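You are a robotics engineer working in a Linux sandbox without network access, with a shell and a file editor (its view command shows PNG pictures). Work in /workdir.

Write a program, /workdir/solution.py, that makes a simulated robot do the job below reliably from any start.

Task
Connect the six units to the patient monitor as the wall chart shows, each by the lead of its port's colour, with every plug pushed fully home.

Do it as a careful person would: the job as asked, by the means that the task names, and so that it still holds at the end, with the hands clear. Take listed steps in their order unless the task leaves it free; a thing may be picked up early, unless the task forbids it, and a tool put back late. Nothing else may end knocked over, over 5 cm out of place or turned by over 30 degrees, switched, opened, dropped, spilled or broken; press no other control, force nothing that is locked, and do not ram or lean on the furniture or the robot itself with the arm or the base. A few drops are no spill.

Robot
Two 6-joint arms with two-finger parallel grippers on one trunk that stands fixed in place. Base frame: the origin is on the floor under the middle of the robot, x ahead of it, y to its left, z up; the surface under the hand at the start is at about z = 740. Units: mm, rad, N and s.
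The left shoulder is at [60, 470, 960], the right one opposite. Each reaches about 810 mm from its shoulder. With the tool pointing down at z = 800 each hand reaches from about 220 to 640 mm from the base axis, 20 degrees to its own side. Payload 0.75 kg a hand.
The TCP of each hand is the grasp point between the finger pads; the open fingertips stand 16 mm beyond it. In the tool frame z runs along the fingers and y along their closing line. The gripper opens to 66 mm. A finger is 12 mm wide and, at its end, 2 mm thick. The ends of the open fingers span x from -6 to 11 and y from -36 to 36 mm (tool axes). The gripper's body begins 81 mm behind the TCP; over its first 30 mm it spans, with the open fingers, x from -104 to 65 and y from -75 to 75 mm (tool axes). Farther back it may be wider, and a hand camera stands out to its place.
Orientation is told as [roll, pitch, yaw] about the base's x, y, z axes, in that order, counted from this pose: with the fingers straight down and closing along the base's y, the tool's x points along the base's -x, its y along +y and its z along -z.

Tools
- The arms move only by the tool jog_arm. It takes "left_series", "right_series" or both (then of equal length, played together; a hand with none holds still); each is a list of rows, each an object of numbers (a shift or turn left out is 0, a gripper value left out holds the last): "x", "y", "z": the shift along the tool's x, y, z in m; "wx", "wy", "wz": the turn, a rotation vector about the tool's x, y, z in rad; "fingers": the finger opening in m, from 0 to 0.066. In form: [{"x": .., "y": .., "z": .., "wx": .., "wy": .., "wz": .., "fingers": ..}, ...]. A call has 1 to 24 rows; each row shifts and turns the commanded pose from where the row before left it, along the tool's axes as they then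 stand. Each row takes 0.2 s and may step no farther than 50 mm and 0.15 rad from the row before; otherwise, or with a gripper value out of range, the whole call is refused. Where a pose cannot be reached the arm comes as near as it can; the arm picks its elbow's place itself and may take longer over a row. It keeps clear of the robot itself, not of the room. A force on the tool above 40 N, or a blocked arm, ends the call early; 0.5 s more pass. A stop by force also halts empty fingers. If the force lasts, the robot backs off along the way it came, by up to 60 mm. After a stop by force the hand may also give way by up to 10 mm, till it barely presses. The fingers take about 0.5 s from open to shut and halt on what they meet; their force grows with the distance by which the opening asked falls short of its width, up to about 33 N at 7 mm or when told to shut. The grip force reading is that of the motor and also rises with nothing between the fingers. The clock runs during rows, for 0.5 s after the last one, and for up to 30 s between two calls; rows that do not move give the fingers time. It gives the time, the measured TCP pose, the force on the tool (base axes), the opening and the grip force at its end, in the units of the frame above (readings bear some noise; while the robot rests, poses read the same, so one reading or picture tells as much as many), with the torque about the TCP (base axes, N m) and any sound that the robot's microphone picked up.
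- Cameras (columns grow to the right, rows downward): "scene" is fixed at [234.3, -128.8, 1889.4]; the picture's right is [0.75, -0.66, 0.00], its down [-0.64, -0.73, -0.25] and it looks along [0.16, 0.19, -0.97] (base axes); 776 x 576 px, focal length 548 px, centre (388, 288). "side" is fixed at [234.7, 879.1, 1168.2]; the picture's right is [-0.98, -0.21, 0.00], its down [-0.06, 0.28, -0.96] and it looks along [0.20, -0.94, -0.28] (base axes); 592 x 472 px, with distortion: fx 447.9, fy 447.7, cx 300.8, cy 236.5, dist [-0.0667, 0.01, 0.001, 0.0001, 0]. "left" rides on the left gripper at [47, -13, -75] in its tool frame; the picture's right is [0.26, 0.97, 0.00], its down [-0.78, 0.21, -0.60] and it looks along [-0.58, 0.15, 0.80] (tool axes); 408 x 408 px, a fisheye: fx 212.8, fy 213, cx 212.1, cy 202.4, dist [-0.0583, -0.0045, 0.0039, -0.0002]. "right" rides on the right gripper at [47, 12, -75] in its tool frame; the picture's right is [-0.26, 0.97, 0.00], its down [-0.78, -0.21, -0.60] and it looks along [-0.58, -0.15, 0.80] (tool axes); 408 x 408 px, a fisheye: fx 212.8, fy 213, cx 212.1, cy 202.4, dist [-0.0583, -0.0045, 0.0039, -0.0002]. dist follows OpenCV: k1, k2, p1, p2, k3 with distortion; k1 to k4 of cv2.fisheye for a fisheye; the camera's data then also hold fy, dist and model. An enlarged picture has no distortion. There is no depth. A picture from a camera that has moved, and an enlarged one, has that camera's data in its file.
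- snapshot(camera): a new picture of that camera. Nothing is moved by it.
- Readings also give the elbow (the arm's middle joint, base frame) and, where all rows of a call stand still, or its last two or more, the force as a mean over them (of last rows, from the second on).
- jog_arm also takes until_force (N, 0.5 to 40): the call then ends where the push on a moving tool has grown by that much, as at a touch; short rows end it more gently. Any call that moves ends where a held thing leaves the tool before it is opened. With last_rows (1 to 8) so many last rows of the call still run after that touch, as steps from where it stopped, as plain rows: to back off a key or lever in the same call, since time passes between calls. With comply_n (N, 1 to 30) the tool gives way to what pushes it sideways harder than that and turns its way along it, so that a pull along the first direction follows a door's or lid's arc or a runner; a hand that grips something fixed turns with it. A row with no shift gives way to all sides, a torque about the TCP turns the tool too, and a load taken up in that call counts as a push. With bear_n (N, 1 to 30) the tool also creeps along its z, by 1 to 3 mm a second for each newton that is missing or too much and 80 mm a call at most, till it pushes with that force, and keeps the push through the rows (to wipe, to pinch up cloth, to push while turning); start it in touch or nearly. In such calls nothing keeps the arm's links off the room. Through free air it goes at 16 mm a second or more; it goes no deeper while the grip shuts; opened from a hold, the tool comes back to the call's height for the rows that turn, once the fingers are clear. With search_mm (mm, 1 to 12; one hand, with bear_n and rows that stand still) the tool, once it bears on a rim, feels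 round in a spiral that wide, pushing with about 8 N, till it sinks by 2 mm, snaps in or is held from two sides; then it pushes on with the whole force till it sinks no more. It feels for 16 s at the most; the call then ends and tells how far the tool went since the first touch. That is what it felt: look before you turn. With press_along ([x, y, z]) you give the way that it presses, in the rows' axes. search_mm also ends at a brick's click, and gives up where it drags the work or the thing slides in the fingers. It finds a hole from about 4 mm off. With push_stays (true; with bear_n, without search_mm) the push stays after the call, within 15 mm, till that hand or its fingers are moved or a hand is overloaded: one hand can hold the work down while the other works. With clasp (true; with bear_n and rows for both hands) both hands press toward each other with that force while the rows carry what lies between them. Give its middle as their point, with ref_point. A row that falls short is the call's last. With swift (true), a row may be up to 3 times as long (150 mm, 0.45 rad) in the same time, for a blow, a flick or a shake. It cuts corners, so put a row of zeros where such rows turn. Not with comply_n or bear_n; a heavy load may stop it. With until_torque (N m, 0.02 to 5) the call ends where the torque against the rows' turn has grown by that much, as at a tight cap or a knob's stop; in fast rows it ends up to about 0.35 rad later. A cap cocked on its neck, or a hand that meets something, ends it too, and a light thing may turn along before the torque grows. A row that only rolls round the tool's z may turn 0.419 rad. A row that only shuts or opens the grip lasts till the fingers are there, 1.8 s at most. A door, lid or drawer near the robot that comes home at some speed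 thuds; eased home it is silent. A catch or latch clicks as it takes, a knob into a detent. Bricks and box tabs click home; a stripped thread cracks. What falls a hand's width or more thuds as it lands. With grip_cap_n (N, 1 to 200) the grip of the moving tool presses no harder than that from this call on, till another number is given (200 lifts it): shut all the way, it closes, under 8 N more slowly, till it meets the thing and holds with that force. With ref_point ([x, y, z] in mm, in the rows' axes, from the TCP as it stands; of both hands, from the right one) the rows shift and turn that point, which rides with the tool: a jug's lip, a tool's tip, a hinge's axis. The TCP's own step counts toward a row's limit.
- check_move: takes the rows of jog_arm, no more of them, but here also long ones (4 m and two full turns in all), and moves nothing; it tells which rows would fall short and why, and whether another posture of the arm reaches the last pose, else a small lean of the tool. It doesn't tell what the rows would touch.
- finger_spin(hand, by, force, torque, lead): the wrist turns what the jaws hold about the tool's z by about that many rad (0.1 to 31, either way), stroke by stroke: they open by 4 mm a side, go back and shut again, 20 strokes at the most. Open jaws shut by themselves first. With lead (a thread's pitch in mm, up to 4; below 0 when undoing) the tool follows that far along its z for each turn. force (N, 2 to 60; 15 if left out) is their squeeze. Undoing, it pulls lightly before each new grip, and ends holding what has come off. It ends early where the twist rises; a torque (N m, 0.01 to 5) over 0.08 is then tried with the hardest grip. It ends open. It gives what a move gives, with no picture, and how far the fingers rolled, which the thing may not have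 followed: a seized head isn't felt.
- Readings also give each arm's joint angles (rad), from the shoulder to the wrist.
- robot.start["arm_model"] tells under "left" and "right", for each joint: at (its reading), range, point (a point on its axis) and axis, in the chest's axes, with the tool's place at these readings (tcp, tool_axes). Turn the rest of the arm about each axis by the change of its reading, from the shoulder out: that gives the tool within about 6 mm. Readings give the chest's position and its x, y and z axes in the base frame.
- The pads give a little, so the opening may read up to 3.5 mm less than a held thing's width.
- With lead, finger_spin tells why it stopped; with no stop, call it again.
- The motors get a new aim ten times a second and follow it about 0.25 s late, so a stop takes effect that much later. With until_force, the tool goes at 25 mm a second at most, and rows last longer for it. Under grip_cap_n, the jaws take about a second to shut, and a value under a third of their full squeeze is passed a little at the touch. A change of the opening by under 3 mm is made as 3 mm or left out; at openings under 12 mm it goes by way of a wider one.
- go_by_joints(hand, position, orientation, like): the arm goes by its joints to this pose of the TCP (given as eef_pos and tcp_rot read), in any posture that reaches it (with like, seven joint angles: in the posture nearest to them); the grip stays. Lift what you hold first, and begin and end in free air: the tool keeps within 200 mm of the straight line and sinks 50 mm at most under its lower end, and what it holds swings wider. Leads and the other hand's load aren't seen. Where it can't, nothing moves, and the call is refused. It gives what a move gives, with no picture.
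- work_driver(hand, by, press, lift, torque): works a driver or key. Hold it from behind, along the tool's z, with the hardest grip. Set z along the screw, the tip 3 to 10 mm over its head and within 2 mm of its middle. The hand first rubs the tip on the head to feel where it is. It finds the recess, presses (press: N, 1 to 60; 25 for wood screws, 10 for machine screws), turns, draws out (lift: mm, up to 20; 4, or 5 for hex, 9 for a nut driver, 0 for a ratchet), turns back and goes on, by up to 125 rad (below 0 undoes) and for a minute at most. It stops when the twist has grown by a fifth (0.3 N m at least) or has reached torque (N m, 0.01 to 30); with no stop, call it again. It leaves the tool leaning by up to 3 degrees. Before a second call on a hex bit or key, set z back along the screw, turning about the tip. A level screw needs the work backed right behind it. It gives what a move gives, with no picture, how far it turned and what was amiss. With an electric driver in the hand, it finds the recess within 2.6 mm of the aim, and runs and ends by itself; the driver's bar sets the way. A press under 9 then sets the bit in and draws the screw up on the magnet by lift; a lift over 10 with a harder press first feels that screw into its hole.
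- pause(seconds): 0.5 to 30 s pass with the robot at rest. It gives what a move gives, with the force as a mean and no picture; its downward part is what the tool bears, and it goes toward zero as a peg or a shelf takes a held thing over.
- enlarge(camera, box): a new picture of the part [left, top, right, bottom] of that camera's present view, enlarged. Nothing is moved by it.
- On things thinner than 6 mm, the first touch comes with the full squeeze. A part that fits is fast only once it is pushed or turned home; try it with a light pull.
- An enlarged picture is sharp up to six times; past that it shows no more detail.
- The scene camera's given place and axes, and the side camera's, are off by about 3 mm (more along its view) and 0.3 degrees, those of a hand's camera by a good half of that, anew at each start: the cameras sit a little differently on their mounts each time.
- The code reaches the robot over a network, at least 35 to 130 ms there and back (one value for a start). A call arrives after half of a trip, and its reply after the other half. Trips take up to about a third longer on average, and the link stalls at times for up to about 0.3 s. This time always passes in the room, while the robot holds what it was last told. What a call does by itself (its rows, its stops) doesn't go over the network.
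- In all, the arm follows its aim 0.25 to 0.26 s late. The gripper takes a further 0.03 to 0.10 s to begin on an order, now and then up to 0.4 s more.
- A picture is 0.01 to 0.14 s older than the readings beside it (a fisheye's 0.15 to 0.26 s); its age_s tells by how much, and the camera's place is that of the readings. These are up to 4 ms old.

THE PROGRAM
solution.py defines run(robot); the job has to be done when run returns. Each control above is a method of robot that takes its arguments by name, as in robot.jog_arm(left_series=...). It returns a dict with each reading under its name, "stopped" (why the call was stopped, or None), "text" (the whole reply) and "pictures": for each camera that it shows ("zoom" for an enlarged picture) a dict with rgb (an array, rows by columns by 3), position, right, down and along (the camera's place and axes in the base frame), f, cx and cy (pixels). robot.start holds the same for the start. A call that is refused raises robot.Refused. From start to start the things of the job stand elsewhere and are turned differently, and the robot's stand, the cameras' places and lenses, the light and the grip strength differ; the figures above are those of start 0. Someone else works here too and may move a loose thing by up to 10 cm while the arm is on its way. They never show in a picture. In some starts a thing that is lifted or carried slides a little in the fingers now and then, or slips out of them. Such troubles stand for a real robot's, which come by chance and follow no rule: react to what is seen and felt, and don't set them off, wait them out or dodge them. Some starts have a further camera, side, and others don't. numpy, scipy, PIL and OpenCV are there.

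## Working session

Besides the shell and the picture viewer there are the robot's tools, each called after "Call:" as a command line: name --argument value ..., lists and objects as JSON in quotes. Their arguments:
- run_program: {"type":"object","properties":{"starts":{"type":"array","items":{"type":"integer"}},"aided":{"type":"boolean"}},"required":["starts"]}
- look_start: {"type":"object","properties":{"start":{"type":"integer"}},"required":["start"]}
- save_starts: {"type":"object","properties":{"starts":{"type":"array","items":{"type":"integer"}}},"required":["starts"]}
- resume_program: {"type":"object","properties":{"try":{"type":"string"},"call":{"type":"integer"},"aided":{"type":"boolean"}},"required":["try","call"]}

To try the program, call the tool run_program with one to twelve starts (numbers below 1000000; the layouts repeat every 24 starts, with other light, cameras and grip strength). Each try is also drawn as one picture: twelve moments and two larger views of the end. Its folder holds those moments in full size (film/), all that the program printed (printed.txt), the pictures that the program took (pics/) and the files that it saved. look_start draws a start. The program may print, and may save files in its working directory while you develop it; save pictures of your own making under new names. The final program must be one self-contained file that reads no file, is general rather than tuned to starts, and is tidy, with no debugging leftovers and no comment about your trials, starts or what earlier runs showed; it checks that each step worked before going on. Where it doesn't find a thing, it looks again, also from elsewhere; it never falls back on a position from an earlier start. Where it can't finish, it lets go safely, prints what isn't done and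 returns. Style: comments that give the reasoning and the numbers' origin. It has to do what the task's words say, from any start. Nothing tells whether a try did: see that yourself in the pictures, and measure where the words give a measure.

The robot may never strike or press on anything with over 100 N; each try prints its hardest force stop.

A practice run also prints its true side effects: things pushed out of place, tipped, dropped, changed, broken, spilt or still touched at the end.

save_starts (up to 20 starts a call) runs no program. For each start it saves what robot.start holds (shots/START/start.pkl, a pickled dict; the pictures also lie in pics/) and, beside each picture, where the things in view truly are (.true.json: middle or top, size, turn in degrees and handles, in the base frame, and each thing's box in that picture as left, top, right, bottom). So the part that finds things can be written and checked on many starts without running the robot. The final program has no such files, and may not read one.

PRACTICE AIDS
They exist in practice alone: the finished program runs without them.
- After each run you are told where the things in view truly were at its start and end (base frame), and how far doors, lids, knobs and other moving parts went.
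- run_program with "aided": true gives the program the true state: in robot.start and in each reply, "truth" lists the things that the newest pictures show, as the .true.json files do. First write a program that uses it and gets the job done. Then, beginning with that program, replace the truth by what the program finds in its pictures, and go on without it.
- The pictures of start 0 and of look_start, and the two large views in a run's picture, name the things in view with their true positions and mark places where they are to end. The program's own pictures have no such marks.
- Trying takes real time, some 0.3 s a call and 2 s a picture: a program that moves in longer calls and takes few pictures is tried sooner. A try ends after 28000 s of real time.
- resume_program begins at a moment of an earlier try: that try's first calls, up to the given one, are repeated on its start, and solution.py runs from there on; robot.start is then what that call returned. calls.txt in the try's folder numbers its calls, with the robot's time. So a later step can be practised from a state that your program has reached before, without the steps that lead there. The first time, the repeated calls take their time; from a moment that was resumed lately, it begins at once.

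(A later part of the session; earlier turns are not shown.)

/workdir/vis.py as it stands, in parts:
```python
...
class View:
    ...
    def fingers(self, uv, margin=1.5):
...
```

Call:
run_program --starts '[324,325,326,327,328,329,330,331,332,333,334,335]'

```text
start 324: the program ran to its end; ended at 1493 s after 921 calls; force stops 1, the hardest at 40 N; side effects: none; picture: runs/057_start324/film.png
truly, at the start (base frame, mm): red lead middle [301.0, 169.0, 744.0]; red plug middle [221.0, 284.0, 747.0], turned 23.0 degrees; red plug middle [262.0, 308.0, 747.0], turned 20.0 degrees; blue lead middle [299.0, 164.0, 745.0]; blue plug middle [322.0, 290.0, 747.0], turned -26.0 degrees; blue plug middle [368.0, 272.0, 747.0], turned -19.0 degrees; yellow lead middle [300.0, -73.0, 743.0]; yellow plug middle [254.0, 19.0, 747.0], turned 14.0 degrees; yellow plug middle [299.0, 30.0, 747.0], turned 14.0 degrees; orange lead middle [396.0, 113.0, 743.0]; orange plug middle [399.0, 9.0, 747.0], turned -166.0 degrees; orange plug middle [443.0, 21.0, 747.0], turned -166.0 degrees; green lead middle [366.0, -235.0, 743.0]; green plug middle [342.0, -363.0, 747.0], turned 180.0 degrees; green plug middle [388.0, -363.0, 747.0], turned 180.0 degrees; black lead middle [465.0, -164.0, 743.0]
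truly, at the end (base frame, mm): red lead middle [385.0, 214.0, 766.0]; red plug middle [442.0, 402.0, 780.0], turned -79.0 degrees; red plug middle [496.0, 66.0, 780.0], turned -82.0 degrees; blue lead middle [398.0, 144.0, 759.0]; blue plug middle [460.0, 292.0, 780.0], turned -80.0 degrees; blue plug middle [501.0, 31.0, 779.0], turned -84.0 degrees; yellow lead middle [412.0, 130.0, 761.0]; yellow plug middle [481.0, 191.0, 780.0], turned -70.0 degrees; yellow plug middle [500.0, 103.0, 780.0], turned -81.0 degrees; orange lead middle [439.0, -129.0, 761.0]; orange plug middle [541.0, -158.0, 780.0], turned -81.0 degrees; orange plug middle [528.0, -75.0, 780.0], turned -81.0 degrees; green lead middle [428.0, -160.0, 762.0]; green plug middle [549.0, -280.0, 780.0], turned -76.0 degrees; green plug middle [509.0, -5.0, 780.0], turned -81.0 degrees; black lead middle [431.0, -221.0, 760.0]
Trouble: no loose yellow plug was found
Trouble: no loose yellow plug was found

start 325: the program ran to its end; ended at 3991 s after 2439 calls; force stops 0; side effects: none; picture: runs/057_start325/film.png
truly, at the start (base frame, mm): red lead middle [262.0, 114.0, 743.0]; red plug middle [263.0, 257.0, 747.0], turned -10.0 degrees; red plug middle [308.0, 249.0, 747.0], turned -10.0 degrees; blue lead middle [333.0, 199.0, 743.0]; blue plug middle [344.0, 330.0, 747.0], turned -25.0 degrees; blue plug middle [385.0, 311.0, 747.0], turned -25.0 degrees; yellow lead middle [298.0, -143.0, 743.0]; yellow plug middle [288.0, -40.0, 747.0], turned -7.0 degrees; yellow plug middle [334.0, -45.0, 747.0], turned -7.0 degrees; orange lead middle [454.0, 38.0, 743.0]; orange plug middle [420.0, -60.0, 747.0], turned 174.0 degrees; orange plug middle [466.0, -64.0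, 747.0], turned 174.0 degrees; green lead middle [555.0, -368.0, 795.0]; green plug middle [484.0, -443.0, 747.0], turned 154.0 degrees; green plug middle [526.0, -464.0, 747.0], turned 154.0 degrees; black lead middle [412.0, -230.0, 743.0]
truly, at the end (base frame, mm): red lead middle [273.0, 249.0, 743.0]; red plug middle [267.0, 394.0, 747.0], turned -14.0 degrees; red plug middle [385.0, 358.0, 747.0], turned -41.0 degrees; blue lead middle [278.0, 117.0, 744.0]; blue plug middle [398.0, 181.0, 747.0], turned -79.0 degrees; blue plug middle [402.0, 86.0, 747.0], turned -104.0 degrees; yellow lead middle [336.0, 119.0, 748.0]; yellow plug middle [414.0, 221.0, 747.0], turned -44.0 degrees; yellow plug middle [385.0, -5.0, 755.0], turned -152.0 degrees; orange lead middle [443.0, -123.0, 764.0]; orange plug middle [546.0, -152.0, 780.0], turned -82.0 degrees; orange plug middle [532.0, -65.0, 780.0], turned -81.0 degrees; green lead middle [422.0, -128.0, 764.0]; green plug middle [550.0, -240.0, 780.0], turned -83.0 degrees; green plug middle [513.0, 5.0, 780.0], turned -81.0 degrees; black lead middle [432.0, -210.0, 760.0]
Trouble: the yellow plug is not seen in the fingers
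Trouble: the yellow plug is not seen in the fingers
Trouble: the yellow plug is not seen in the fingers
Trouble: the yellow plug is not seen in the fingers
Trouble: the yellow plug is not seen in the fingers
Trouble: the yellow plug is not seen in the fingers
Trouble: the yellow plug is not seen in the fingers
Trouble: the yellow plug is not seen in the fingers
Trouble: the yellow plug is not seen in the fingers
Trouble: the blue plug is not seen in the fingers
Trouble: the blue plug is not seen in the fingers
Trouble: the blue plug is not seen in the fingers
Trouble: the blue plug is not seen in the fingers
Trouble: the blue plug is not seen in the fingers
Trouble: the blue plug is not seen in the fingers
Trouble: the blue plug is not seen in the fingers
Trouble: the blue plug is not seen in the fingers
Trouble: the red plug is not seen in the fingers
Trouble: the red plug is not seen in the fingers
Trouble: the red plug is not seen in the fingers
Trouble: the red plug is not seen in the fingers
Trouble: the red plug is not seen in the fingers
Trouble: the red plug is not seen in the fingers
Trouble: the red plug is not seen in the fingers
Trouble: the red plug is not seen in the fingers
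Trouble: the red plug is not seen in the fingers
Trouble: the yellow plug is not seen in the fingers
Trouble: the yellow plug is not seen in the fingers
Trouble: the yellow plug is not seen in the fingers
Trouble: the yellow plug is not seen in the fingers
Trouble: the yellow plug is not seen in the fingers
Not done: the yellow lead is not home in the monitor.
Not done: the yellow lead is not home in the yellow unit.
Not done: the red lead is not home in the monitor.
Not done: the red lead is not home in the red unit.
Not done: the blue lead is not home in the monitor.
Not done: the blue lead is not home in the blue unit.

start 326: the program ran to its end; ended at 1240 s after 808 calls; force stops 2, the hardest at 47 N; side effects: none; picture: runs/057_start326/film.png
truly, at the start (base frame, mm): red lead middle [248.0, 255.0, 743.0]; red plug middle [248.0, 398.0, 747.0], turned -9.0 degrees; red plug middle [294.0, 390.0, 747.0], turned -9.0 degrees; blue lead middle [449.0, 233.0, 743.0]; blue plug middle [384.0, 343.0, 747.0], turned 20.0 degrees; blue plug middle [427.0, 359.0, 747.0], turned 20.0 degrees; yellow lead middle [333.0, -136.0, 744.0]; yellow plug middle [318.0, -28.0, 747.0], turned -5.0 degrees; yellow plug middle [384.0, -47.0, 747.0], turned -12.0 degrees; orange lead middle [430.0, -3.0, 743.0]; orange plug middle [438.0, -106.0, 747.0], turned -162.0 degrees; orange plug middle [482.0, -92.0, 747.0], turned -162.0 degrees; green lead middle [351.0, -186.0, 745.0]; green plug middle [362.0, -308.0, 747.0], turned -153.0 degrees; green plug middle [403.0, -310.0, 747.0], turned -171.0 degrees; black lead middle [444.0, -237.0, 745.0]
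truly, at the end (base frame, mm): red lead middle [384.0, 203.0, 760.0]; red plug middle [459.0, 388.0, 780.0], turned -68.0 degrees; red plug middle [527.0, 75.0, 780.0], turned -79.0 degrees; blue lead middle [404.0, 137.0, 759.0]; blue plug middle [481.0, 284.0, 780.0], turned -71.0 degrees; blue plug middle [535.0, 40.0, 780.0], turned -79.0 degrees; yellow lead middle [427.0, 132.0, 761.0]; yellow plug middle [512.0, 196.0, 780.0], turned -77.0 degrees; yellow plug middle [530.0, 112.0, 780.0], turned -78.0 degrees; orange lead middle [480.0, -125.0, 761.0]; orange plug middle [584.0, -148.0, 780.0], turned -78.0 degrees; orange plug middle [567.0, -64.0, 780.0], turned -78.0 degrees; green lead middle [473.0, -152.0, 762.0]; green plug middle [599.0, -266.0, 781.0], turned -80.0 degrees; green plug middle [544.0, 4.0, 780.0], turned -78.0 degrees; black lead middle [479.0, -209.0, 758.0]

start 327: the program ran to its end; ended at 1230 s after 824 calls; force stops 2, the hardest at 60 N; side effects: none; picture: runs/057_start327/film.png
truly, at the start (base frame, mm): red lead middle [574.0, 432.0, 799.0]; red plug middle [519.0, 521.0, 747.0], turned 25.0 degrees; red plug middle [561.0, 541.0, 747.0], turned 25.0 degrees; blue lead middle [414.0, 327.0, 743.0]; blue plug middle [472.0, 440.0, 747.0], turned -37.0 degrees; blue plug middle [508.0, 413.0, 747.0], turned -37.0 degrees; yellow lead middle [345.0, 39.0, 743.0]; yellow plug middle [347.0, 142.0, 747.0], turned -14.0 degrees; yellow plug middle [391.0, 131.0, 747.0], turned -14.0 degrees; orange lead middle [424.0, 61.0, 743.0]; orange plug middle [389.0, -36.0, 747.0], turned 173.0 degrees; orange plug middle [435.0, -42.0, 747.0], turned 173.0 degrees; green lead middle [330.0, -103.0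, 743.0]; green plug middle [297.0, -215.0, 747.0], turned 163.0 degrees; green plug middle [341.0, -229.0, 747.0], turned 163.0 degrees; black lead middle [398.0, -203.0, 743.0]
truly, at the end (base frame, mm): red lead middle [466.0, 281.0, 771.0]; red plug middle [595.0, 439.0, 781.0], turned -99.0 degrees; red plug middle [543.0, 102.0, 780.0], turned -99.0 degrees; blue lead middle [454.0, 212.0, 761.0]; blue plug middle [577.0, 325.0, 781.0], turned -99.0 degrees; blue plug middle [538.0, 67.0, 780.0], turned -99.0 degrees; yellow lead middle [468.0, 192.0, 763.0]; yellow plug middle [571.0, 216.0, 780.0], turned -99.0 degrees; yellow plug middle [558.0, 136.0, 780.0], turned -99.0 degrees; orange lead middle [427.0, -69.0, 761.0]; orange plug middle [513.0, -134.0, 780.0], turned -108.0 degrees; orange plug middle [530.0, -42.0, 780.0], turned -99.0 degrees; green lead middle [410.0, -88.0, 758.0]; green plug middle [492.0, -241.0, 780.0], turned -100.0 degrees; green plug middle [534.0, 31.0, 780.0], turned -98.0 degrees; black lead middle [402.0, -168.0, 759.0]

start 328: the program ran to its end; ended at 1056 s after 723 calls; force stops 0; side effects: none; picture: runs/057_start328/film.png
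truly, at the start (base frame, mm): red lead middle [261.0, 370.0, 743.0]; red plug middle [286.0, 511.0, 747.0], turned -19.0 degrees; red plug middle [329.0, 496.0, 747.0], turned -19.0 degrees; blue lead middle [351.0, 235.0, 743.0]; blue plug middle [312.0, 331.0, 747.0], turned 39.0 degrees; blue plug middle [348.0, 360.0, 747.0], turned 39.0 degrees; yellow lead middle [320.0, -68.0, 743.0]; yellow plug middle [266.0, 20.0, 747.0], turned 20.0 degrees; yellow plug middle [309.0, 35.0, 747.0], turned 20.0 degrees; orange lead middle [402.0, 103.0, 743.0]; orange plug middle [396.0, 0.0, 747.0], turned -170.0 degrees; orange plug middle [442.0, 8.0, 747.0], turned -170.0 degrees; green lead middle [245.0, -114.0, 743.0]; green plug middle [275.0, -240.0, 747.0], turned -156.0 degrees; green plug middle [317.0, -222.0, 747.0], turned -156.0 degrees; black lead middle [386.0, -231.0, 743.0]
truly, at the end (base frame, mm): red lead middle [342.0, 251.0, 760.0]; red plug middle [426.0, 433.0, 780.0], turned -82.0 degrees; red plug middle [471.0, 99.0, 780.0], turned -83.0 degrees; blue lead middle [364.0, 194.0, 762.0]; blue plug middle [439.0, 330.0, 780.0], turned -81.0 degrees; blue plug middle [476.0, 63.0, 780.0], turned -83.0 degrees; yellow lead middle [373.0, 168.0, 762.0]; yellow plug middle [461.0, 231.0, 780.0], turned -77.0 degrees; yellow plug middle [476.0, 136.0, 780.0], turned -82.0 degrees; orange lead middle [409.0, -95.0, 764.0]; orange plug middle [511.0, -122.0, 780.0], turned -82.0 degrees; orange plug middle [500.0, -43.0, 780.0], turned -82.0 degrees; green lead middle [393.0, -116.0, 762.0]; green plug middle [517.0, -230.0, 780.0], turned -82.0 degrees; green plug middle [482.0, 27.0, 780.0], turned -81.0 degrees; black lead middle [395.0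, -169.0, 755.0]
Trouble: the left arm cannot follow a line

start 329: the program ran to its end; ended at 1409 s after 874 calls; force stops 1, the hardest at 51 N; side effects: none; picture: runs/057_start329/film.png
truly, at the start (base frame, mm): red lead middle [413.0, 241.0, 743.0]; red plug middle [456.0, 377.0, 747.0], turned -27.0 degrees; red plug middle [497.0, 356.0, 747.0], turned -27.0 degrees; blue lead middle [465.0, 26.0, 746.0]; blue plug middle [473.0, 149.0, 747.0], turned -10.0 degrees; blue plug middle [519.0, 142.0, 747.0], turned -10.0 degrees; yellow lead middle [328.0, -243.0, 743.0]; yellow plug middle [274.0, -155.0, 747.0], turned 19.0 degrees; yellow plug middle [318.0, -140.0, 747.0], turned 19.0 degrees; orange lead middle [460.0, 19.0, 743.0]; orange plug middle [413.0, -73.0, 747.0], turned 166.0 degrees; orange plug middle [457.0, -84.0, 747.0], turned 166.0 degrees; green lead middle [438.0, -519.0, 790.0]; green plug middle [352.0, -582.0, 747.0], turned 144.0 degrees; green plug middle [390.0, -609.0, 747.0], turned 144.0 degrees; black lead middle [392.0, -303.0, 743.0]
truly, at the end (base frame, mm): red lead middle [434.0, 121.0, 761.0]; red plug middle [556.0, 287.0, 781.0], turned -94.0 degrees; red plug middle [518.0, -64.0, 780.0], turned -97.0 degrees; blue lead middle [423.0, 44.0, 758.0]; blue plug middle [542.0, 162.0, 780.0], turned -96.0 degrees; blue plug middle [514.0, -100.0, 780.0], turned -97.0 degrees; yellow lead middle [440.0, 25.0, 762.0]; yellow plug middle [541.0, 63.0, 780.0], turned -96.0 degrees; yellow plug middle [532.0, -30.0, 780.0], turned -96.0 degrees; orange lead middle [411.0, -249.0, 761.0]; orange plug middle [501.0, -313.0, 780.0], turned -96.0 degrees; orange plug middle [512.0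, -208.0, 780.0], turned -97.0 degrees; green lead middle [393.0, -253.0, 760.0]; green plug middle [482.0, -403.0, 780.0], turned -97.0 degrees; green plug middle [511.0, -137.0, 780.0], turned -95.0 degrees; black lead middle [379.0, -322.0, 760.0]

start 330: the program ran to its end; ended at 1331 s after 857 calls; force stops 0; side effects: none; picture: runs/057_start330/film.png
truly, at the start (base frame, mm): red lead middle [330.0, 374.0, 743.0]; red plug middle [329.0, 516.0, 747.0], turned -9.0 degrees; red plug middle [375.0, 509.0, 747.0], turned -9.0 degrees; blue lead middle [417.0, 267.0, 743.0]; blue plug middle [388.0, 386.0, 747.0], turned 13.0 degrees; blue plug middle [432.0, 397.0, 747.0], turned 13.0 degrees; yellow lead middle [352.0, -27.0, 743.0]; yellow plug middle [298.0, 61.0, 747.0], turned 19.0 degrees; yellow plug middle [342.0, 76.0, 747.0], turned 19.0 degrees; orange lead middle [453.0, 201.0, 777.0]; orange plug middle [403.0, 143.0, 747.0], turned 155.0 degrees; orange plug middle [445.0, 123.0, 747.0], turned 155.0 degrees; green lead middle [391.0, -121.0, 743.0]; green plug middle [308.0, -222.0, 747.0], turned 151.0 degrees; green plug middle [348.0, -244.0, 747.0], turned 151.0 degrees; black lead middle [488.0, -207.0, 743.0]
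truly, at the end (base frame, mm): red lead middle [391.0, 281.0, 760.0]; red plug middle [488.0, 463.0, 780.0], turned -77.0 degrees; red plug middle [506.0, 119.0, 780.0], turned -88.0 degrees; blue lead middle [400.0, 218.0, 760.0]; blue plug middle [497.0, 355.0, 780.0], turned -87.0 degrees; blue plug middle [508.0, 83.0, 780.0], turned -88.0 degrees; yellow lead middle [414.0, 195.0, 763.0]; yellow plug middle [506.0, 256.0, 780.0], turned -75.0 degrees; yellow plug middle [515.0, 155.0, 780.0], turned -88.0 degrees; orange lead middle [433.0, -83.0, 770.0]; orange plug middle [526.0, -120.0, 780.0], turned -88.0 degrees; orange plug middle [522.0, -25.0, 780.0], turned -88.0 degrees; green lead middle [409.0, -88.0, 762.0]; green plug middle [522.0, -214.0, 780.0], turned -88.0 degrees; green plug middle [511.0, 47.0, 780.0], turned -87.0 degrees; black lead middle [423.0, -113.0, 762.0]
Trouble: the black plug is no longer where it was
Trouble: the black plug is no longer where it was
Trouble: the left arm was stopped: stopped in row 4 (left hand): the held thing left the tool; the commanded pose is now the measured one

start 331: the program ran to its end; ended at 1244 s after 781 calls; force stops 0; side effects: none; picture: runs/057_start331/film.png
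truly, at the start (base frame, mm): red lead middle [396.0, 439.0, 743.0]; red plug middle [367.0, 579.0, 747.0], turned 2.0 degrees; red plug middle [413.0, 581.0, 747.0], turned 2.0 degrees; blue lead middle [409.0, 279.0, 744.0]; blue plug middle [391.0, 405.0, 747.0], turned -2.0 degrees; blue plug middle [437.0, 404.0, 747.0], turned -2.0 degrees; yellow lead middle [330.0, 43.0, 743.0]; yellow plug middle [304.0, 143.0, 747.0], turned 2.0 degrees; yellow plug middle [350.0, 144.0, 747.0], turned 2.0 degrees; orange lead middle [468.0, 239.0, 743.0]; orange plug middle [427.0, 144.0, 747.0], turned 170.0 degrees; orange plug middle [473.0, 136.0, 747.0], turned 170.0 degrees; green lead middle [294.0, -182.0, 743.0]; green plug middle [313.0, -311.0, 747.0], turned -161.0 degrees; green plug middle [357.0, -296.0, 747.0], turned -161.0 degrees; black lead middle [414.0, -52.0, 743.0]
truly, at the end (base frame, mm): red lead middle [399.0, 334.0, 760.0]; red plug middle [503.0, 500.0, 780.0], turned -87.0 degrees; red plug middle [518.0, 180.0, 780.0], turned -87.0 degrees; blue lead middle [411.0, 274.0, 761.0]; blue plug middle [507.0, 413.0, 781.0], turned -87.0 degrees; blue plug middle [520.0, 144.0, 780.0], turned -88.0 degrees; yellow lead middle [426.0, 258.0, 763.0]; yellow plug middle [518.0, 317.0, 780.0], turned -80.0 degrees; yellow plug middle [527.0, 217.0, 780.0], turned -87.0 degrees; orange lead middle [441.0, -17.0, 763.0]; orange plug middle [540.0, -59.0, 780.0], turned -88.0 degrees; orange plug middle [535.0, 37.0, 780.0], turned -87.0 degrees; green lead middle [423.0, -27.0, 762.0]; green plug middle [535.0, -152.0, 780.0], turned -86.0 degrees; green plug middle [524.0, 108.0, 780.0], turned -87.0 degrees; black lead middle [420.0, -94.0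, 758.0]

start 332: the program ran to its end; ended at 1244 s after 783 calls; force stops 2, the hardest at 40 N; side effects: none; picture: runs/057_start332/film.png
truly, at the start (base frame, mm): red lead middle [438.0, 262.0, 743.0]; red plug middle [485.0, 393.0, 747.0], turned -22.0 degrees; red plug middle [528.0, 376.0, 747.0], turned -22.0 degrees; blue lead middle [443.0, 147.0, 743.0]; blue plug middle [485.0, 267.0, 747.0], turned -30.0 degrees; blue plug middle [525.0, 244.0, 747.0], turned -30.0 degrees; yellow lead middle [293.0, -103.0, 743.0]; yellow plug middle [284.0, 0.0, 747.0], turned -8.0 degrees; yellow plug middle [330.0, -7.0, 747.0], turned -8.0 degrees; orange lead middle [450.0, -28.0, 743.0]; orange plug middle [370.0, -93.0, 747.0], turned 143.0 degrees; orange plug middle [407.0, -121.0, 747.0], turned 143.0 degrees; green lead middle [285.0, -420.0, 743.0]; green plug middle [292.0, -535.0, 747.0], turned 172.0 degrees; green plug middle [338.0, -541.0, 747.0], turned 172.0 degrees; black lead middle [391.0, -277.0, 743.0]
truly, at the end (base frame, mm): red lead middle [451.0, 160.0, 761.0]; red plug middle [596.0, 287.0, 781.0], turned -103.0 degrees; red plug middle [523.0, -22.0, 780.0], turned -104.0 degrees; blue lead middle [440.0, 92.0, 760.0]; blue plug middle [574.0, 190.0, 780.0], turned -102.0 degrees; blue plug middle [514.0, -56.0, 780.0], turned -108.0 degrees; yellow lead middle [456.0, 72.0, 764.0]; yellow plug middle [562.0, 95.0, 780.0], turned -103.0 degrees; yellow plug middle [542.0, 10.0, 780.0], turned -103.0 degrees; orange lead middle [397.0, -183.0, 761.0]; orange plug middle [473.0, -265.0, 780.0], turned -111.0 degrees; orange plug middle [500.0, -165.0, 780.0], turned -103.0 degrees; green lead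 middle [377.0, -211.0, 763.0]; green plug middle [444.0, -363.0, 781.0], turned -104.0 degrees; green plug middle [509.0, -93.0, 780.0], turned -103.0 degrees; black lead middle [352.0, -266.0, 758.0]

start 333: the program ran to its end; ended at 1051 s after 747 calls; force stops 3, the hardest at 42 N; side effects: none; picture: runs/057_start333/film.png
truly, at the start (base frame, mm): red lead middle [315.0, 138.0, 743.0]; red plug middle [247.0, 263.0, 747.0], turned 5.0 degrees; red plug middle [292.0, 267.0, 747.0], turned 5.0 degrees; blue lead middle [398.0, 162.0, 743.0]; blue plug middle [374.0, 288.0, 747.0], turned 1.0 degrees; blue plug middle [420.0, 288.0, 747.0], turned 1.0 degrees; yellow lead middle [319.0, -65.0, 743.0]; yellow plug middle [302.0, 37.0, 747.0], turned -3.0 degrees; yellow plug middle [348.0, 34.0, 747.0], turned -3.0 degrees; orange lead middle [412.0, 33.0, 745.0]; orange plug middle [416.0, -70.0, 747.0], turned -165.0 degrees; orange plug middle [460.0, -58.0, 747.0], turned -165.0 degrees; green lead middle [327.0, -304.0, 743.0]; green plug middle [361.0, -429.0, 747.0], turned -154.0 degrees; green plug middle [403.0, -409.0, 747.0], turned -154.0 degrees; black lead middle [464.0, -168.0, 743.0]
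truly, at the end (base frame, mm): red lead middle [392.0, 187.0, 760.0]; red plug middle [467.0, 381.0, 780.0], turned -71.0 degrees; red plug middle [523.0, 58.0, 780.0], turned -82.0 degrees; blue lead middle [405.0, 138.0, 759.0]; blue plug middle [486.0, 285.0, 780.0], turned -79.0 degrees; blue plug middle [529.0, 23.0, 780.0], turned -83.0 degrees; yellow lead middle [426.0, 107.0, 762.0]; yellow plug middle [510.0, 177.0, 780.0], turned -70.0 degrees; yellow plug middle [528.0, 95.0, 780.0], turned -81.0 degrees; orange lead middle [467.0, -132.0, 760.0]; orange plug middle [569.0, -158.0, 780.0], turned -81.0 degrees; orange plug middle [557.0, -82.0, 780.0], turned -81.0 degrees; green lead middle [453.0, -159.0, 761.0]; green plug middle [579.0, -271.0, 781.0], turned -81.0 degrees; green plug middle [537.0, -13.0, 780.0], turned -80.0 degrees; black lead middle [469.0, -229.0, 763.0]

start 334: the program ran to its end; ended at 1800 s after 1024 calls; force stops 3, the hardest at 42 N; side effects: none; picture: runs/057_start334/film.png
truly, at the start (base frame, mm): red lead middle [357.0, 277.0, 744.0]; red plug middle [253.0, 376.0, 747.0], turned 37.0 degrees; red plug middle [290.0, 401.0, 747.0], turned 33.0 degrees; blue lead middle [368.0, 415.0, 743.0]; blue plug middle [319.0, 533.0, 747.0], turned 12.0 degrees; blue plug middle [364.0, 543.0, 747.0], turned 12.0 degrees; yellow lead middle [326.0, 105.0, 743.0]; yellow plug middle [317.0, 208.0, 747.0], turned -8.0 degrees; yellow plug middle [363.0, 201.0, 747.0], turned -8.0 degrees; orange lead middle [399.0, 263.0, 743.0]; orange plug middle [430.0, 166.0, 747.0], turned -149.0 degrees; orange plug middle [471.0, 188.0, 747.0], turned -148.0 degrees; green lead middle [375.0,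 -14.0, 743.0]; green plug middle [357.0, -142.0, 747.0], turned -178.0 degrees; green plug middle [403.0, -140.0, 747.0], turned -178.0 degrees; black lead middle [437.0, -123.0, 743.0]
truly, at the end (base frame, mm): red lead middle [401.0, 374.0, 770.0]; red plug middle [437.0, 561.0, 780.0], turned -75.0 degrees; red plug middle [511.0, 243.0, 780.0], turned -77.0 degrees; blue lead middle [426.0, 309.0, 784.0]; blue plug middle [461.0, 460.0, 780.0], turned -76.0 degrees; blue plug middle [519.0, 207.0, 780.0], turned -77.0 degrees; yellow lead middle [411.0, 316.0, 768.0]; yellow plug middle [493.0, 365.0, 780.0], turned -77.0 degrees; yellow plug middle [513.0, 280.0, 780.0], turned -77.0 degrees; orange lead middle [471.0, 40.0, 762.0]; orange plug middle [577.0, 1.0, 780.0], turned -78.0 degrees; orange plug middle [553.0, 104.0, 780.0], turned -77.0 degrees; green lead middle [455.0, 19.0, 760.0]; green plug middle [587.0, -95.0, 780.0], turned -84.0 degrees; green plug middle [529.0, 173.0, 780.0], turned -76.0 degrees; black lead middle [468.0, -44.0, 762.0]
Trouble: the left arm was stopped: stopped (left hand): the force on the tool passed its limit at 42 N (the readings are from after the stop); the commanded pose is now the measured one
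Trouble: the left arm was stopped: stopped (left hand): the force on the tool passed its limit at 42 N (the readings are from after the stop); the commanded pose is now the measured one
Trouble: the left arm was stopped: stopped (left hand): the force on the tool passed its limit at 40 N (the readings are from after the stop); the commanded pose is now the measured one
Trouble: a move of the left arm was refused: it found no way there; nothing moved

start 335: the program ran to its end; ended at 1254 s after 852 calls; force stops 4, the hardest at 51 N; side effects: none; picture: runs/057_start335/film.png
truly, at the start (base frame, mm): red lead middle [373.0, 430.0, 747.0]; red plug middle [309.0, 555.0, 747.0], turned 13.0 degrees; red plug middle [354.0, 565.0, 747.0], turned 13.0 degrees; blue lead middle [335.0, 361.0, 743.0]; blue plug middle [279.0, 476.0, 747.0], turned 16.0 degrees; blue plug middle [323.0, 489.0, 747.0], turned 16.0 degrees; yellow lead middle [325.0, 4.0, 743.0]; yellow plug middle [285.0, 99.0, 747.0], turned 10.0 degrees; yellow plug middle [330.0, 107.0, 747.0], turned 10.0 degrees; orange lead middle [335.0, 205.0, 743.0]; orange plug middle [392.0, 119.0, 747.0], turned -133.0 degrees; orange plug middle [424.0, 153.0, 747.0], turned -133.0 degrees; green lead middle [349.0, -180.0, 743.0]; green plug middle [381.0, -305.0, 747.0], turned -155.0 degrees; green plug middle [423.0, -286.0, 747.0], turned -155.0 degrees; black lead middle [473.0, -95.0, 743.0]
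truly, at the end (base frame, mm): red lead middle [349.0, 294.0, 759.0]; red plug middle [423.0, 479.0, 780.0], turned -76.0 degrees; red plug middle [491.0, 176.0, 780.0], turned -78.0 degrees; blue lead middle [368.0, 241.0, 761.0]; blue plug middle [444.0, 388.0, 780.0], turned -77.0 degrees; blue plug middle [499.0, 141.0, 780.0], turned -78.0 degrees; yellow lead middle [388.0, 236.0, 765.0]; yellow plug middle [474.0, 300.0, 780.0], turned -77.0 degrees; yellow plug middle [493.0, 213.0, 780.0], turned -77.0 degrees; orange lead middle [451.0, -36.0, 761.0]; orange plug middle [557.0, -66.0, 780.0], turned -78.0 degrees; orange plug middle [532.0, 37.0, 780.0], turned -77.0 degrees; green lead middle [437.0, -50.0, 762.0]; green plug middle [569.0, -160.0, 780.0], turned -78.0 degrees; green plug middle [509.0, 106.0, 780.0], turned -77.0 degrees; black lead middle [445.0, -113.0, 757.0]
```

```bash
cd /workdir
ls runs/057_start325 runs/057_start325/film; ls runs/057_start325/pics | wc -l; ls runs/057_start325/pics | head -40; head -30 runs/057_start325/calls.txt | cut -c1-200
```

```text
runs/057_start325:
calls.txt
film
film.png
pics
printed.txt
solution.py

runs/057_start325/film:
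00_0s.png
01_85s.png
02_183s.png
03_364s.png
04_691s.png
05_948s.png
06_1444s.png
07_1976s.png
08_2558s.png
09_2995s.png
10_3497s.png
11_3991s.png
1726
000_left.json
000_left.png
000_right.json
000_right.png
000_scene.json
000_scene.png
000_side.json
000_side.png
005_zoom.json
005_zoom.png
007_zoom.json
007_zoom.png
011_zoom.json
011_zoom.png
015_zoom.json
015_zoom.png
018_zoom.json
018_zoom.png
025_zoom.json
025_zoom.png
032_zoom.json
032_zoom.png
036_zoom.json
036_zoom.png
039_zoom.json
039_zoom.png
043_zoom.json
043_zoom.png
047_zoom.json
047_zoom.png
051_zoom.json
051_zoom.png
055_zoom.json
055_zoom.png
059_zoom.json
059_zoom.png
062_zoom.json
062_zoom.png
064_zoom.json
064_zoom.png
1 2.0 s go_by_joints
2 3.7 s go_by_joints
3 8.0 s jog_arm
4 8.1 s enlarge
5 9.8 s jog_arm
6 9.9 s enlarge
7 14.1 s jog_arm
8 18.1 s jog_arm
9 18.1 s enlarge
10 22.2 s jog_arm
11 24.8 s jog_arm
12 24.8 s enlarge
13 29.4 s jog_arm
14 29.5 s enlarge
15 33.5 s jog_arm
16 37.3 s jog_arm
17 41.1 s jog_arm
18 44.1 s jog_arm
19 44.2 s enlarge
20 48.2 s jog_arm
21 52.0 s jog_arm
22 55.8 s jog_arm
23 58.8 s jog_arm
24 58.9 s enlarge
25 63.8 s jog_arm
26 68.0 s jog_arm
27 68.1 s enlarge
28 69.8 s jog_arm
29 69.9 s enlarge
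30 74.1 s jog_arm
```

View /workdir/runs/057_start325/film.png

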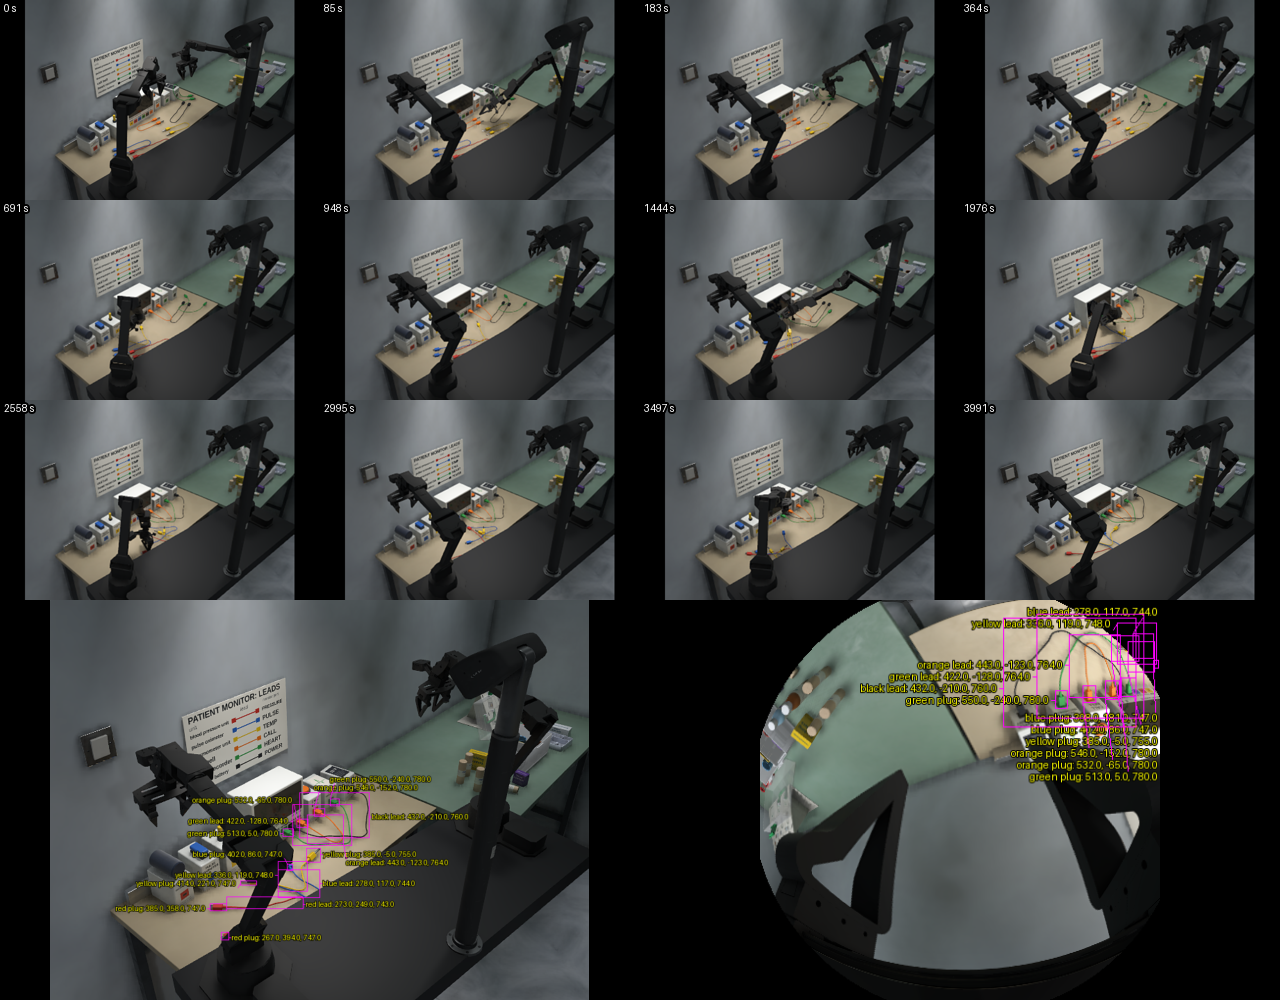

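```bash
cd /workdir && grep -n "not seen in the fingers" -B75 -A25 src/m7_job.py
```

```text
181-        usual = sorted(self.colours, key=lambda c: (c not in SHORT and self.side(c) != far_side, USUAL_ORDER.index(c)))
182-        self.colours = min(itertools.permutations(usual),
183-                           key=lambda order: round(sum(harm[pair] for pair in itertools.combinations(order, 2)), 1))
184-        note('ORDER', self.colours)  # DEV
185-
186-    def hover(self, colour, plug, way):
187-        """Goes over a plug and gives its pose as seen from there; a look from straight above cannot tell its roll."""
188-        self.travel(way.arm, way.q, opening=way.grip.opening(plug))
189-        fit = fit_loose(way.arm.view(plug[:3, 3], 40), colour, plug, self.behind_seats)
190-        note('standoff', fit.hits, '%.2f' % fit.share, eul(inv(plug) @ fit.pose).round(1), eul(fit.pose).round())  # DEV
191-        if fit.share < .5 or fit.hits < 45:
192-            raise Trouble(f'the {colour} plug is no longer where it was')
193-        return fit
194-
195-    def grasp(self, colour, fit, way):
196-        def in_reach(plug):
197-            """At the end of its reach the hand cannot follow every tilt of a plug, and keeps to the one planned."""
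198-            tool = grip.pose(plug, self.table)
199-            planned = forward(arm.hand, way.q) @ inv(tool) @ plug
200-            return plug if arm.follow(arm.q, [tool]) else frame(planned[:3, :3], plug[:3, 3])
201-
202-        arm, grip = way.arm, way.grip
203-        plug, cov = fuse(fit.pose, spread(3, 3, 2, .1, .1, .1), fit)
204-        if crowded(fit.view, plug):
205-            grip = grip._replace(clear=max(grip.clear, OVER_CABLE))
206-        near = shifted(grip.pose(in_reach(plug), self.table), 14 * grip.leaning(plug)[:3, 2])
207-        arm.glide(near, rest=2, fingers=grip.opening(plug))
208-        fit = Fit(arm.view(plug[:3, 3], 26), plug, cov + spread(.7, .7, .7, .015, .015, .015), plug_model(colour))
209-        note('near', fit.hits, '%.2f' % fit.share, eul(inv(plug) @ fit.pose).round(1), eul(fit.pose).round(1))  # DEV
210-        self.shut_on(arm, colour, in_reach(fit.pose if fit.share > .5 else plug), grip)
211-        self.loose[colour] = [T for T in self.loose[colour] if norm((T - plug)[:3, 3]) > 15]
212-
213-    def reach_down(self, arm, tool, snug=None):
214-        """Friction can take the hand 5 mm astray, so that a finger lands on the plug; it then comes down in steps. If
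215-        it still lands on something, that may be a plug close by, and the fingers go between the two, opened snugly."""
216-        def arrived():
217-            return arm.pose[2, 3] - tool[2, 3] < 5.5
218-
219-        arm.creep(tool)
220-        if arrived():
221-            return close(arm.pose, tool, 1.3, .03) or arm.creep(tool)
222-        down = frame(turn([0, np.pi / 2, 0]), tool[:3, 3])
223-        for opening in (None, snug)[:1 + bool(snug)]:
224-            arm.relax()
225-            if opening:
226-                arm.glide(raised(tool, 30))
227-                arm.grip(opening)
228-            Push(arm, inv(tool) @ down, down).line_up((30, 24, 19, 15, 10, 5, 0))
229-            note('STEPWISE', opening, eul(inv(tool) @ arm.pose).round(1))  # DEV
230-            if arrived():
231-                return
232-        raise Trouble('something lies under the fingers')
233-
234-    def shut_on(self, arm, colour, plug, grip):
235-        """The pads give by 1 to 1.4 mm; less means that a cable is pinched too, and the plug is taken higher up. A body
236-        that is taken over its corners may roll onto its faces."""
237-        self.reach_down(arm, grip.pose(plug, self.table), grip.width + 1)
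238-        held = inv(arm.pose) @ plug
239-        arm.grip(0)
240-        note('shut', arm.opening, 'of %.1f' % grip.width, grip.clear)  # DEV
241-        if arm.opening > grip.width - .85 and grip.clear < OVER_CABLE:
242-            arm.grip(grip.width + 5)
243-            return self.shut_on(arm, colour, plug, grip._replace(clear=OVER_CABLE))
244-        if not 11.5 < arm.opening < grip.width:
245-            raise Trouble(f'the fingers shut on {arm.opening:.0f} mm, not on the {colour} plug alone')
246-        arm.held = between_pads(held, arm.opening)
247-
248-    def inspect(self, arm, colour):
249-        """Sees how the plug now sits in the fingers; gives whether that is much as it was."""
250-        view, before = arm.view(apply(arm.pose, arm.held[:3, 3]), 28), arm.held
251-        guess = between_pads(before, arm.opening)
252-        rolls = [0] if abs(np.sin(2 * off_pads(guess))) < .12 else np.radians([0, -12, 12, -24, 24, -36, 36])
253-        fit = max((fit_held(view, colour, rolled(guess, roll)) for roll in rolls), key=lambda fit: fit.share)
254-        note('in hand', fit.hits, '%.2f' % fit.share, eul(inv(arm.held) @ inv(view.tool) @ fit.pose).round(1), arm.opening)  # DEV
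255-        if arm.opening < 11 or fit.share < .6:
256:            raise Trouble(f'the {colour} plug is not seen in the fingers')
257-        arm.held = inv(view.tool) @ fit.pose
258-        return close(before, arm.held, 3, .05)
259-
260-    def carry(self, arm, colour, options):
261-        """Takes the first of the options for carry_path that is free, and gives the last pose of it. The plug never
262-        sits quite as planned, so the way may come 3 mm closer to things than the plan did."""
263-        for option, leeway in itertools.product(options, (0, 3)):
264-            path = self.carry_path(arm, colour, arm.q, *option, leeway)
265-            if path:
266-                arm.swing(path, stride=30, rest=3)
267-                return option[2][-1]
268-        raise Askew(f'no free way for the {colour} plug')
269-
270-    def let_go(self, arm):
271-        def is_open(T):
272-            path = arm.follow(arm.q, [T])
273-            return bool(path) and self.free(arm, 0, [arm.q])(np.array(path)).all()
274-
275-        arm.relax()
276-        arm.grip(max(RELEASE_OPENING, min(arm.opening + 6, 40)))
277-        arm.held = None
278-        ways_out = [raised(along(arm.pose, 0, 0, -back), up) for back, up in ((25, 25), (45, 0), (0, 40))]
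279-        arm.glide(max(ways_out, key=is_open), rest=2)
280-
281-    def set_down(self, colour, name, way):
```

```bash
cd /workdir && cat replay.py rec.py pv.py; grep -n "def fit_held" -A40 src/*.py; grep -n "def between_pads" -A16 src/*.py; cat runs/057_start325/pics/005_zoom.json
```

```text
"""replay.py RUN [own]: runs solution.py (or the run's own) against the logged replies, in the run's folder"""
import sys,os,pickle
class Done(BaseException): pass
class Fake:
    class Refused(Exception): pass
    def __init__(s,log): s.log=log;s.i=0;s.start=log[0][2]
    def __getattr__(s,n):
        def f(**k):
            s.i+=1
            if s.i>=len(s.log) or s.log[s.i][0]!=n: raise Done(s.i)
            return s.log[s.i][2]
        return f
def replay(run,own=False,hook=None,cwd=None):
    src=open(f'/workdir/runs/{run}/solution.py' if own else '/workdir/solution.py').read();g={'__name__':'sol'};exec(compile(src,'solution.py','exec'),g)
    log=pickle.load(open(f'/workdir/runs/{run}/log.pkl','rb'));g['Log'].save=lambda s:None
    os.chdir(cwd or f'/workdir/runs/{run}')
    if os.path.exists('notes.txt'): os.remove('notes.txt')
    if hook: hook(g)
    try: g['run'](Fake(log))
    except Done as e: print('log ends/differs at',e)
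    os.chdir('/workdir');return g
if __name__=='__main__': replay(sys.argv[1],len(sys.argv)>2)
"""offline access to a run: Rec(run).view(call) / .state(call) with the classes of src/"""
import sys,pickle,glob,re,copy,cv2,numpy as np
from mont import mont
src=''.join(re.sub(r'^from (\w+) import \*\n+','',open(f).read(),flags=re.M)+'\n' for f in sorted(glob.glob('/workdir/src/m*.py'))+['/workdir/exp/log.py'])
open('/tmp/all_src.py','w').write(src);exec(compile(src,'/tmp/all_src.py','exec'))
def note(*a): pass
class U(pickle.Unpickler):
    def persistent_load(s,p): return globals().get(p,Trouble)
class Rec:
    def __init__(s,run):
        s.dir=f'/workdir/runs/{run}';s.log=pickle.load(open(s.dir+'/log.pkl','rb'))
        m=re.search(r'restored (\S+)/state_(\d+)',open(s.dir+'/printed.txt').read());s.base=int(m.group(2)) if m else 0
        s.states={int(f.split('_')[-1][:-4]):f for f in glob.glob(s.dir+'/state_*.pkl')}
        if m: s.states.setdefault(s.base,f'/workdir/runs/{m.group(1)}/state_{s.base}.pkl')
        s.notes=[l.rstrip('\n') for l in open(s.dir+'/notes.txt')]
    def calls(s,pattern): return [int(l.split()[0]) for l in s.notes if re.search(pattern,l)]
    def state(s,n):
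        B=U(open(s.states[max([k for k in s.states if k<=n] or [min(s.states)])],'rb')).load()
        for k,v in dict(laid={},humped=set(),rounds=collections.Counter(),on_top=set(B.draped),covering=set()).items(): B.__dict__.setdefault(k,v)
        return B
    def colour(s,n): return [l.split()[2] for l in s.notes if re.match(r'\d+ (WAY|ROUND)',l) and int(l.split()[0])<=n][-1]
    def at(s,n):
        B=s.state(n);r=[r for _,_,r in s.log[:n-s.base+1] if 'left_eef_pos' in r][-1]
        for a in B.arms: a.read(r)
        return B
    def picture(s,n):
        p=dict(list(s.log[n-s.base][2]['pictures'].values())[0])
        if p['rgb'] is None:
            fs=sorted(glob.glob(s.dir+'/pics/*.png'),key=lambda f:int(f.split('/')[-1].split('_')[0]))
            after=sum(len(r.get('pictures',{})) for _,_,r in s.log[n-s.base:]);p['rgb']=cv2.imread(fs[-after])[:,:,::-1]
        if p['rgb'].ndim<3: p['rgb']=cv2.imdecode(p['rgb'],1)
        return p
    def view(s,n,B=None):
        B=B or s.at(n);return View(s.picture(n),B.arms[s.log[n-s.base][1]['camera']=='right'])
def draw(view,fit=None,text='',w=408,gamma=.7,P=None):
    im=(255*np.clip(view.rgb[:,:,::-1]/220,0,1)**gamma).astype(np.uint8);k=w/im.shape[1];im=cv2.resize(im,None,fx=k,fy=k,interpolation=cv2.INTER_CUBIC)
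    dot=lambda p,c:cv2.circle(im,tuple(np.clip((np.array(p)+.5)*k*8-4,-9999,99999).astype(int).tolist()),int(8*max(1,k*.7)),c,-1,cv2.LINE_AA,3)
    if fit is not None and hasattr(fit,'debug'):
        Q,edges,normals,good,seen=fit.debug
        for p,e,n,g,s in zip(view.project(apply(fit.pose,Q)),edges,normals,good,seen):
            dot(p,(255,128,0) if not s else (0,255,0) if g and abs((p-e)@n)<1.5 else (255,0,255))
    for p in [] if P is None else view.project(P): dot(p,(255,255,0))
    im=im[::-1,::-1].copy();cv2.putText(im,text,(4,16),0,.5,(0,0,0),3);cv2.putText(im,text,(4,16),0,.5,(0,255,255),1);return im
"""pv.py cols width RUN:[calls] ...: the pictures taken at (or last before) these calls"""
from rec import *
ims=[]
for a in sys.argv[3:]:
    run,cs=a.split(':');R=Rec(run);have=[i+R.base for i,(n,k,r) in enumerate(R.log) if n in('snapshot','enlarge') and k['camera'] in SHOULDER]
    for c in eval(cs):
        for n in ([h for h in have if c[0]<=h<=c[1]] if isinstance(c,tuple) else [max(h for h in have if h<=c)]):
            ims.append(draw(R.view(n),None,'%s %d'%(run[4:],n),int(sys.argv[2])))
mont(ims,int(sys.argv[1]),'v/a.png')
src/m2_vision.py:461:def fit_held(view, colour, held):
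src/m2_vision.py-462-    """A held plug: it may have slid along the pads, and the cable's pull pitches it between them."""
src/m2_vision.py-463-    T, pads = view.tool @ held, view.tool[:3, 1]
src/m2_vision.py-464-    poses = [frame(turn(angle * pads) @ T[:3, :3], T[:3, 3]) for angle in np.radians(np.r_[-60:61:2])]
src/m2_vision.py-465-    shifts = lattice(np.r_[-12:13:1.5], (-.5, 0, .5), np.r_[-9:9.1:.5]) @ [T[:3, 0], pads, np.cross(T[:3, 0], pads)]
src/m2_vision.py-466-    fits = [Fit(view, T, spread(1.5, .5, .7, .025, .035, .01), plug_model(colour, True), held=True)
src/m2_vision.py-467-            for T in match_plug(view, plug_model(colour, True, -1), poses, shifts, .5)[:3]]
src/m2_vision.py-468-    return max(fits, key=lambda fit: fit.hits)
src/m2_vision.py-469-
src/m2_vision.py-470-
src/m2_vision.py-471-def fit_seated(view, colour, seat):
src/m2_vision.py-472-    """A plug in its port, anywhere between home and nearly out."""
src/m2_vision.py-473-    shifts = lattice(np.r_[2:-TIP[colour]:-.5], (-.7, 0, .7), [0]) @ seat[:3, :3].T
src/m2_vision.py-474-    poses = [rolled(seat, angle) for angle in np.radians(np.r_[-90:90:10] if colour in ROUND else [0])]
src/m2_vision.py-475-    return Fit(view, match_plug(view, plug_model(colour, True, -1), poses, shifts, 1.)[0],
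src/m2_vision.py-476-               spread(1.5, .5, .1, .05, .005, .01), plug_model(colour, True))
src/m7_job.py:27:def between_pads(held, opening):
src/m7_job.py-28-    """The pads centre a plug and turn it along themselves. Shut to under 15 mm, they hold it by its broad faces."""
src/m7_job.py-29-    axis = held[:3, 0]
src/m7_job.py-30-    held = frame(turn(np.cross(axis, unit(axis * [1, 0, 1]))) @ held[:3, :3], held[:3, 3] * [1, 0, 1])
src/m7_job.py-31-    return held if opening > 15 else rolled(squared(held, 0), -np.copysign(np.pi / 2, off_pads(held)))
src/m7_job.py-32-
src/m7_job.py-33-
src/m7_job.py-34-def crowded(view, plug):
src/m7_job.py-35-    """Whether something lies where the fingertips shut on a plug: things have sharp edges, shadows have not."""
src/m7_job.py-36-    P = apply(level(plug), lattice(np.r_[-9:8], np.r_[-21:-11, 12:22], [-4]).reshape(17, 2, 10, 3))
src/m7_job.py-37-    light = np.log(view.sample(view.project(P), cv2.blur(view.rgb, (3, 3))) + 15)
src/m7_job.py-38-    steps = np.hypot(light[2:, :, 1:-1] - light[:-2, :, 1:-1], light[1:-1, :, 2:] - light[1:-1, :, :-2]).max(-1)
src/m7_job.py-39-    steps *= crosses_box(apply(inv(plug), view.eye), apply(inv(plug), P[1:-1, :, 1:-1]), [0, 0, 0], BODY + 2) > 1
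src/m7_job.py-40-    note('beside', np.sort(steps.ravel())[-10].round(2))  # DEV
src/m7_job.py-41-    return (steps > .5).sum() >= 10
src/m7_job.py-42-
src/m7_job.py-43-
{"position": [209.1, 89.9, 1021.1], "right": [0.3102, 0.9469, -0.0847], "down": [0.3352, -0.0256, 0.9418], "along": [0.8896, -0.3205, -0.3253], "f": 411.6, "cx": 169.9, "cy": 301.8, "age_s": 0.22}
```

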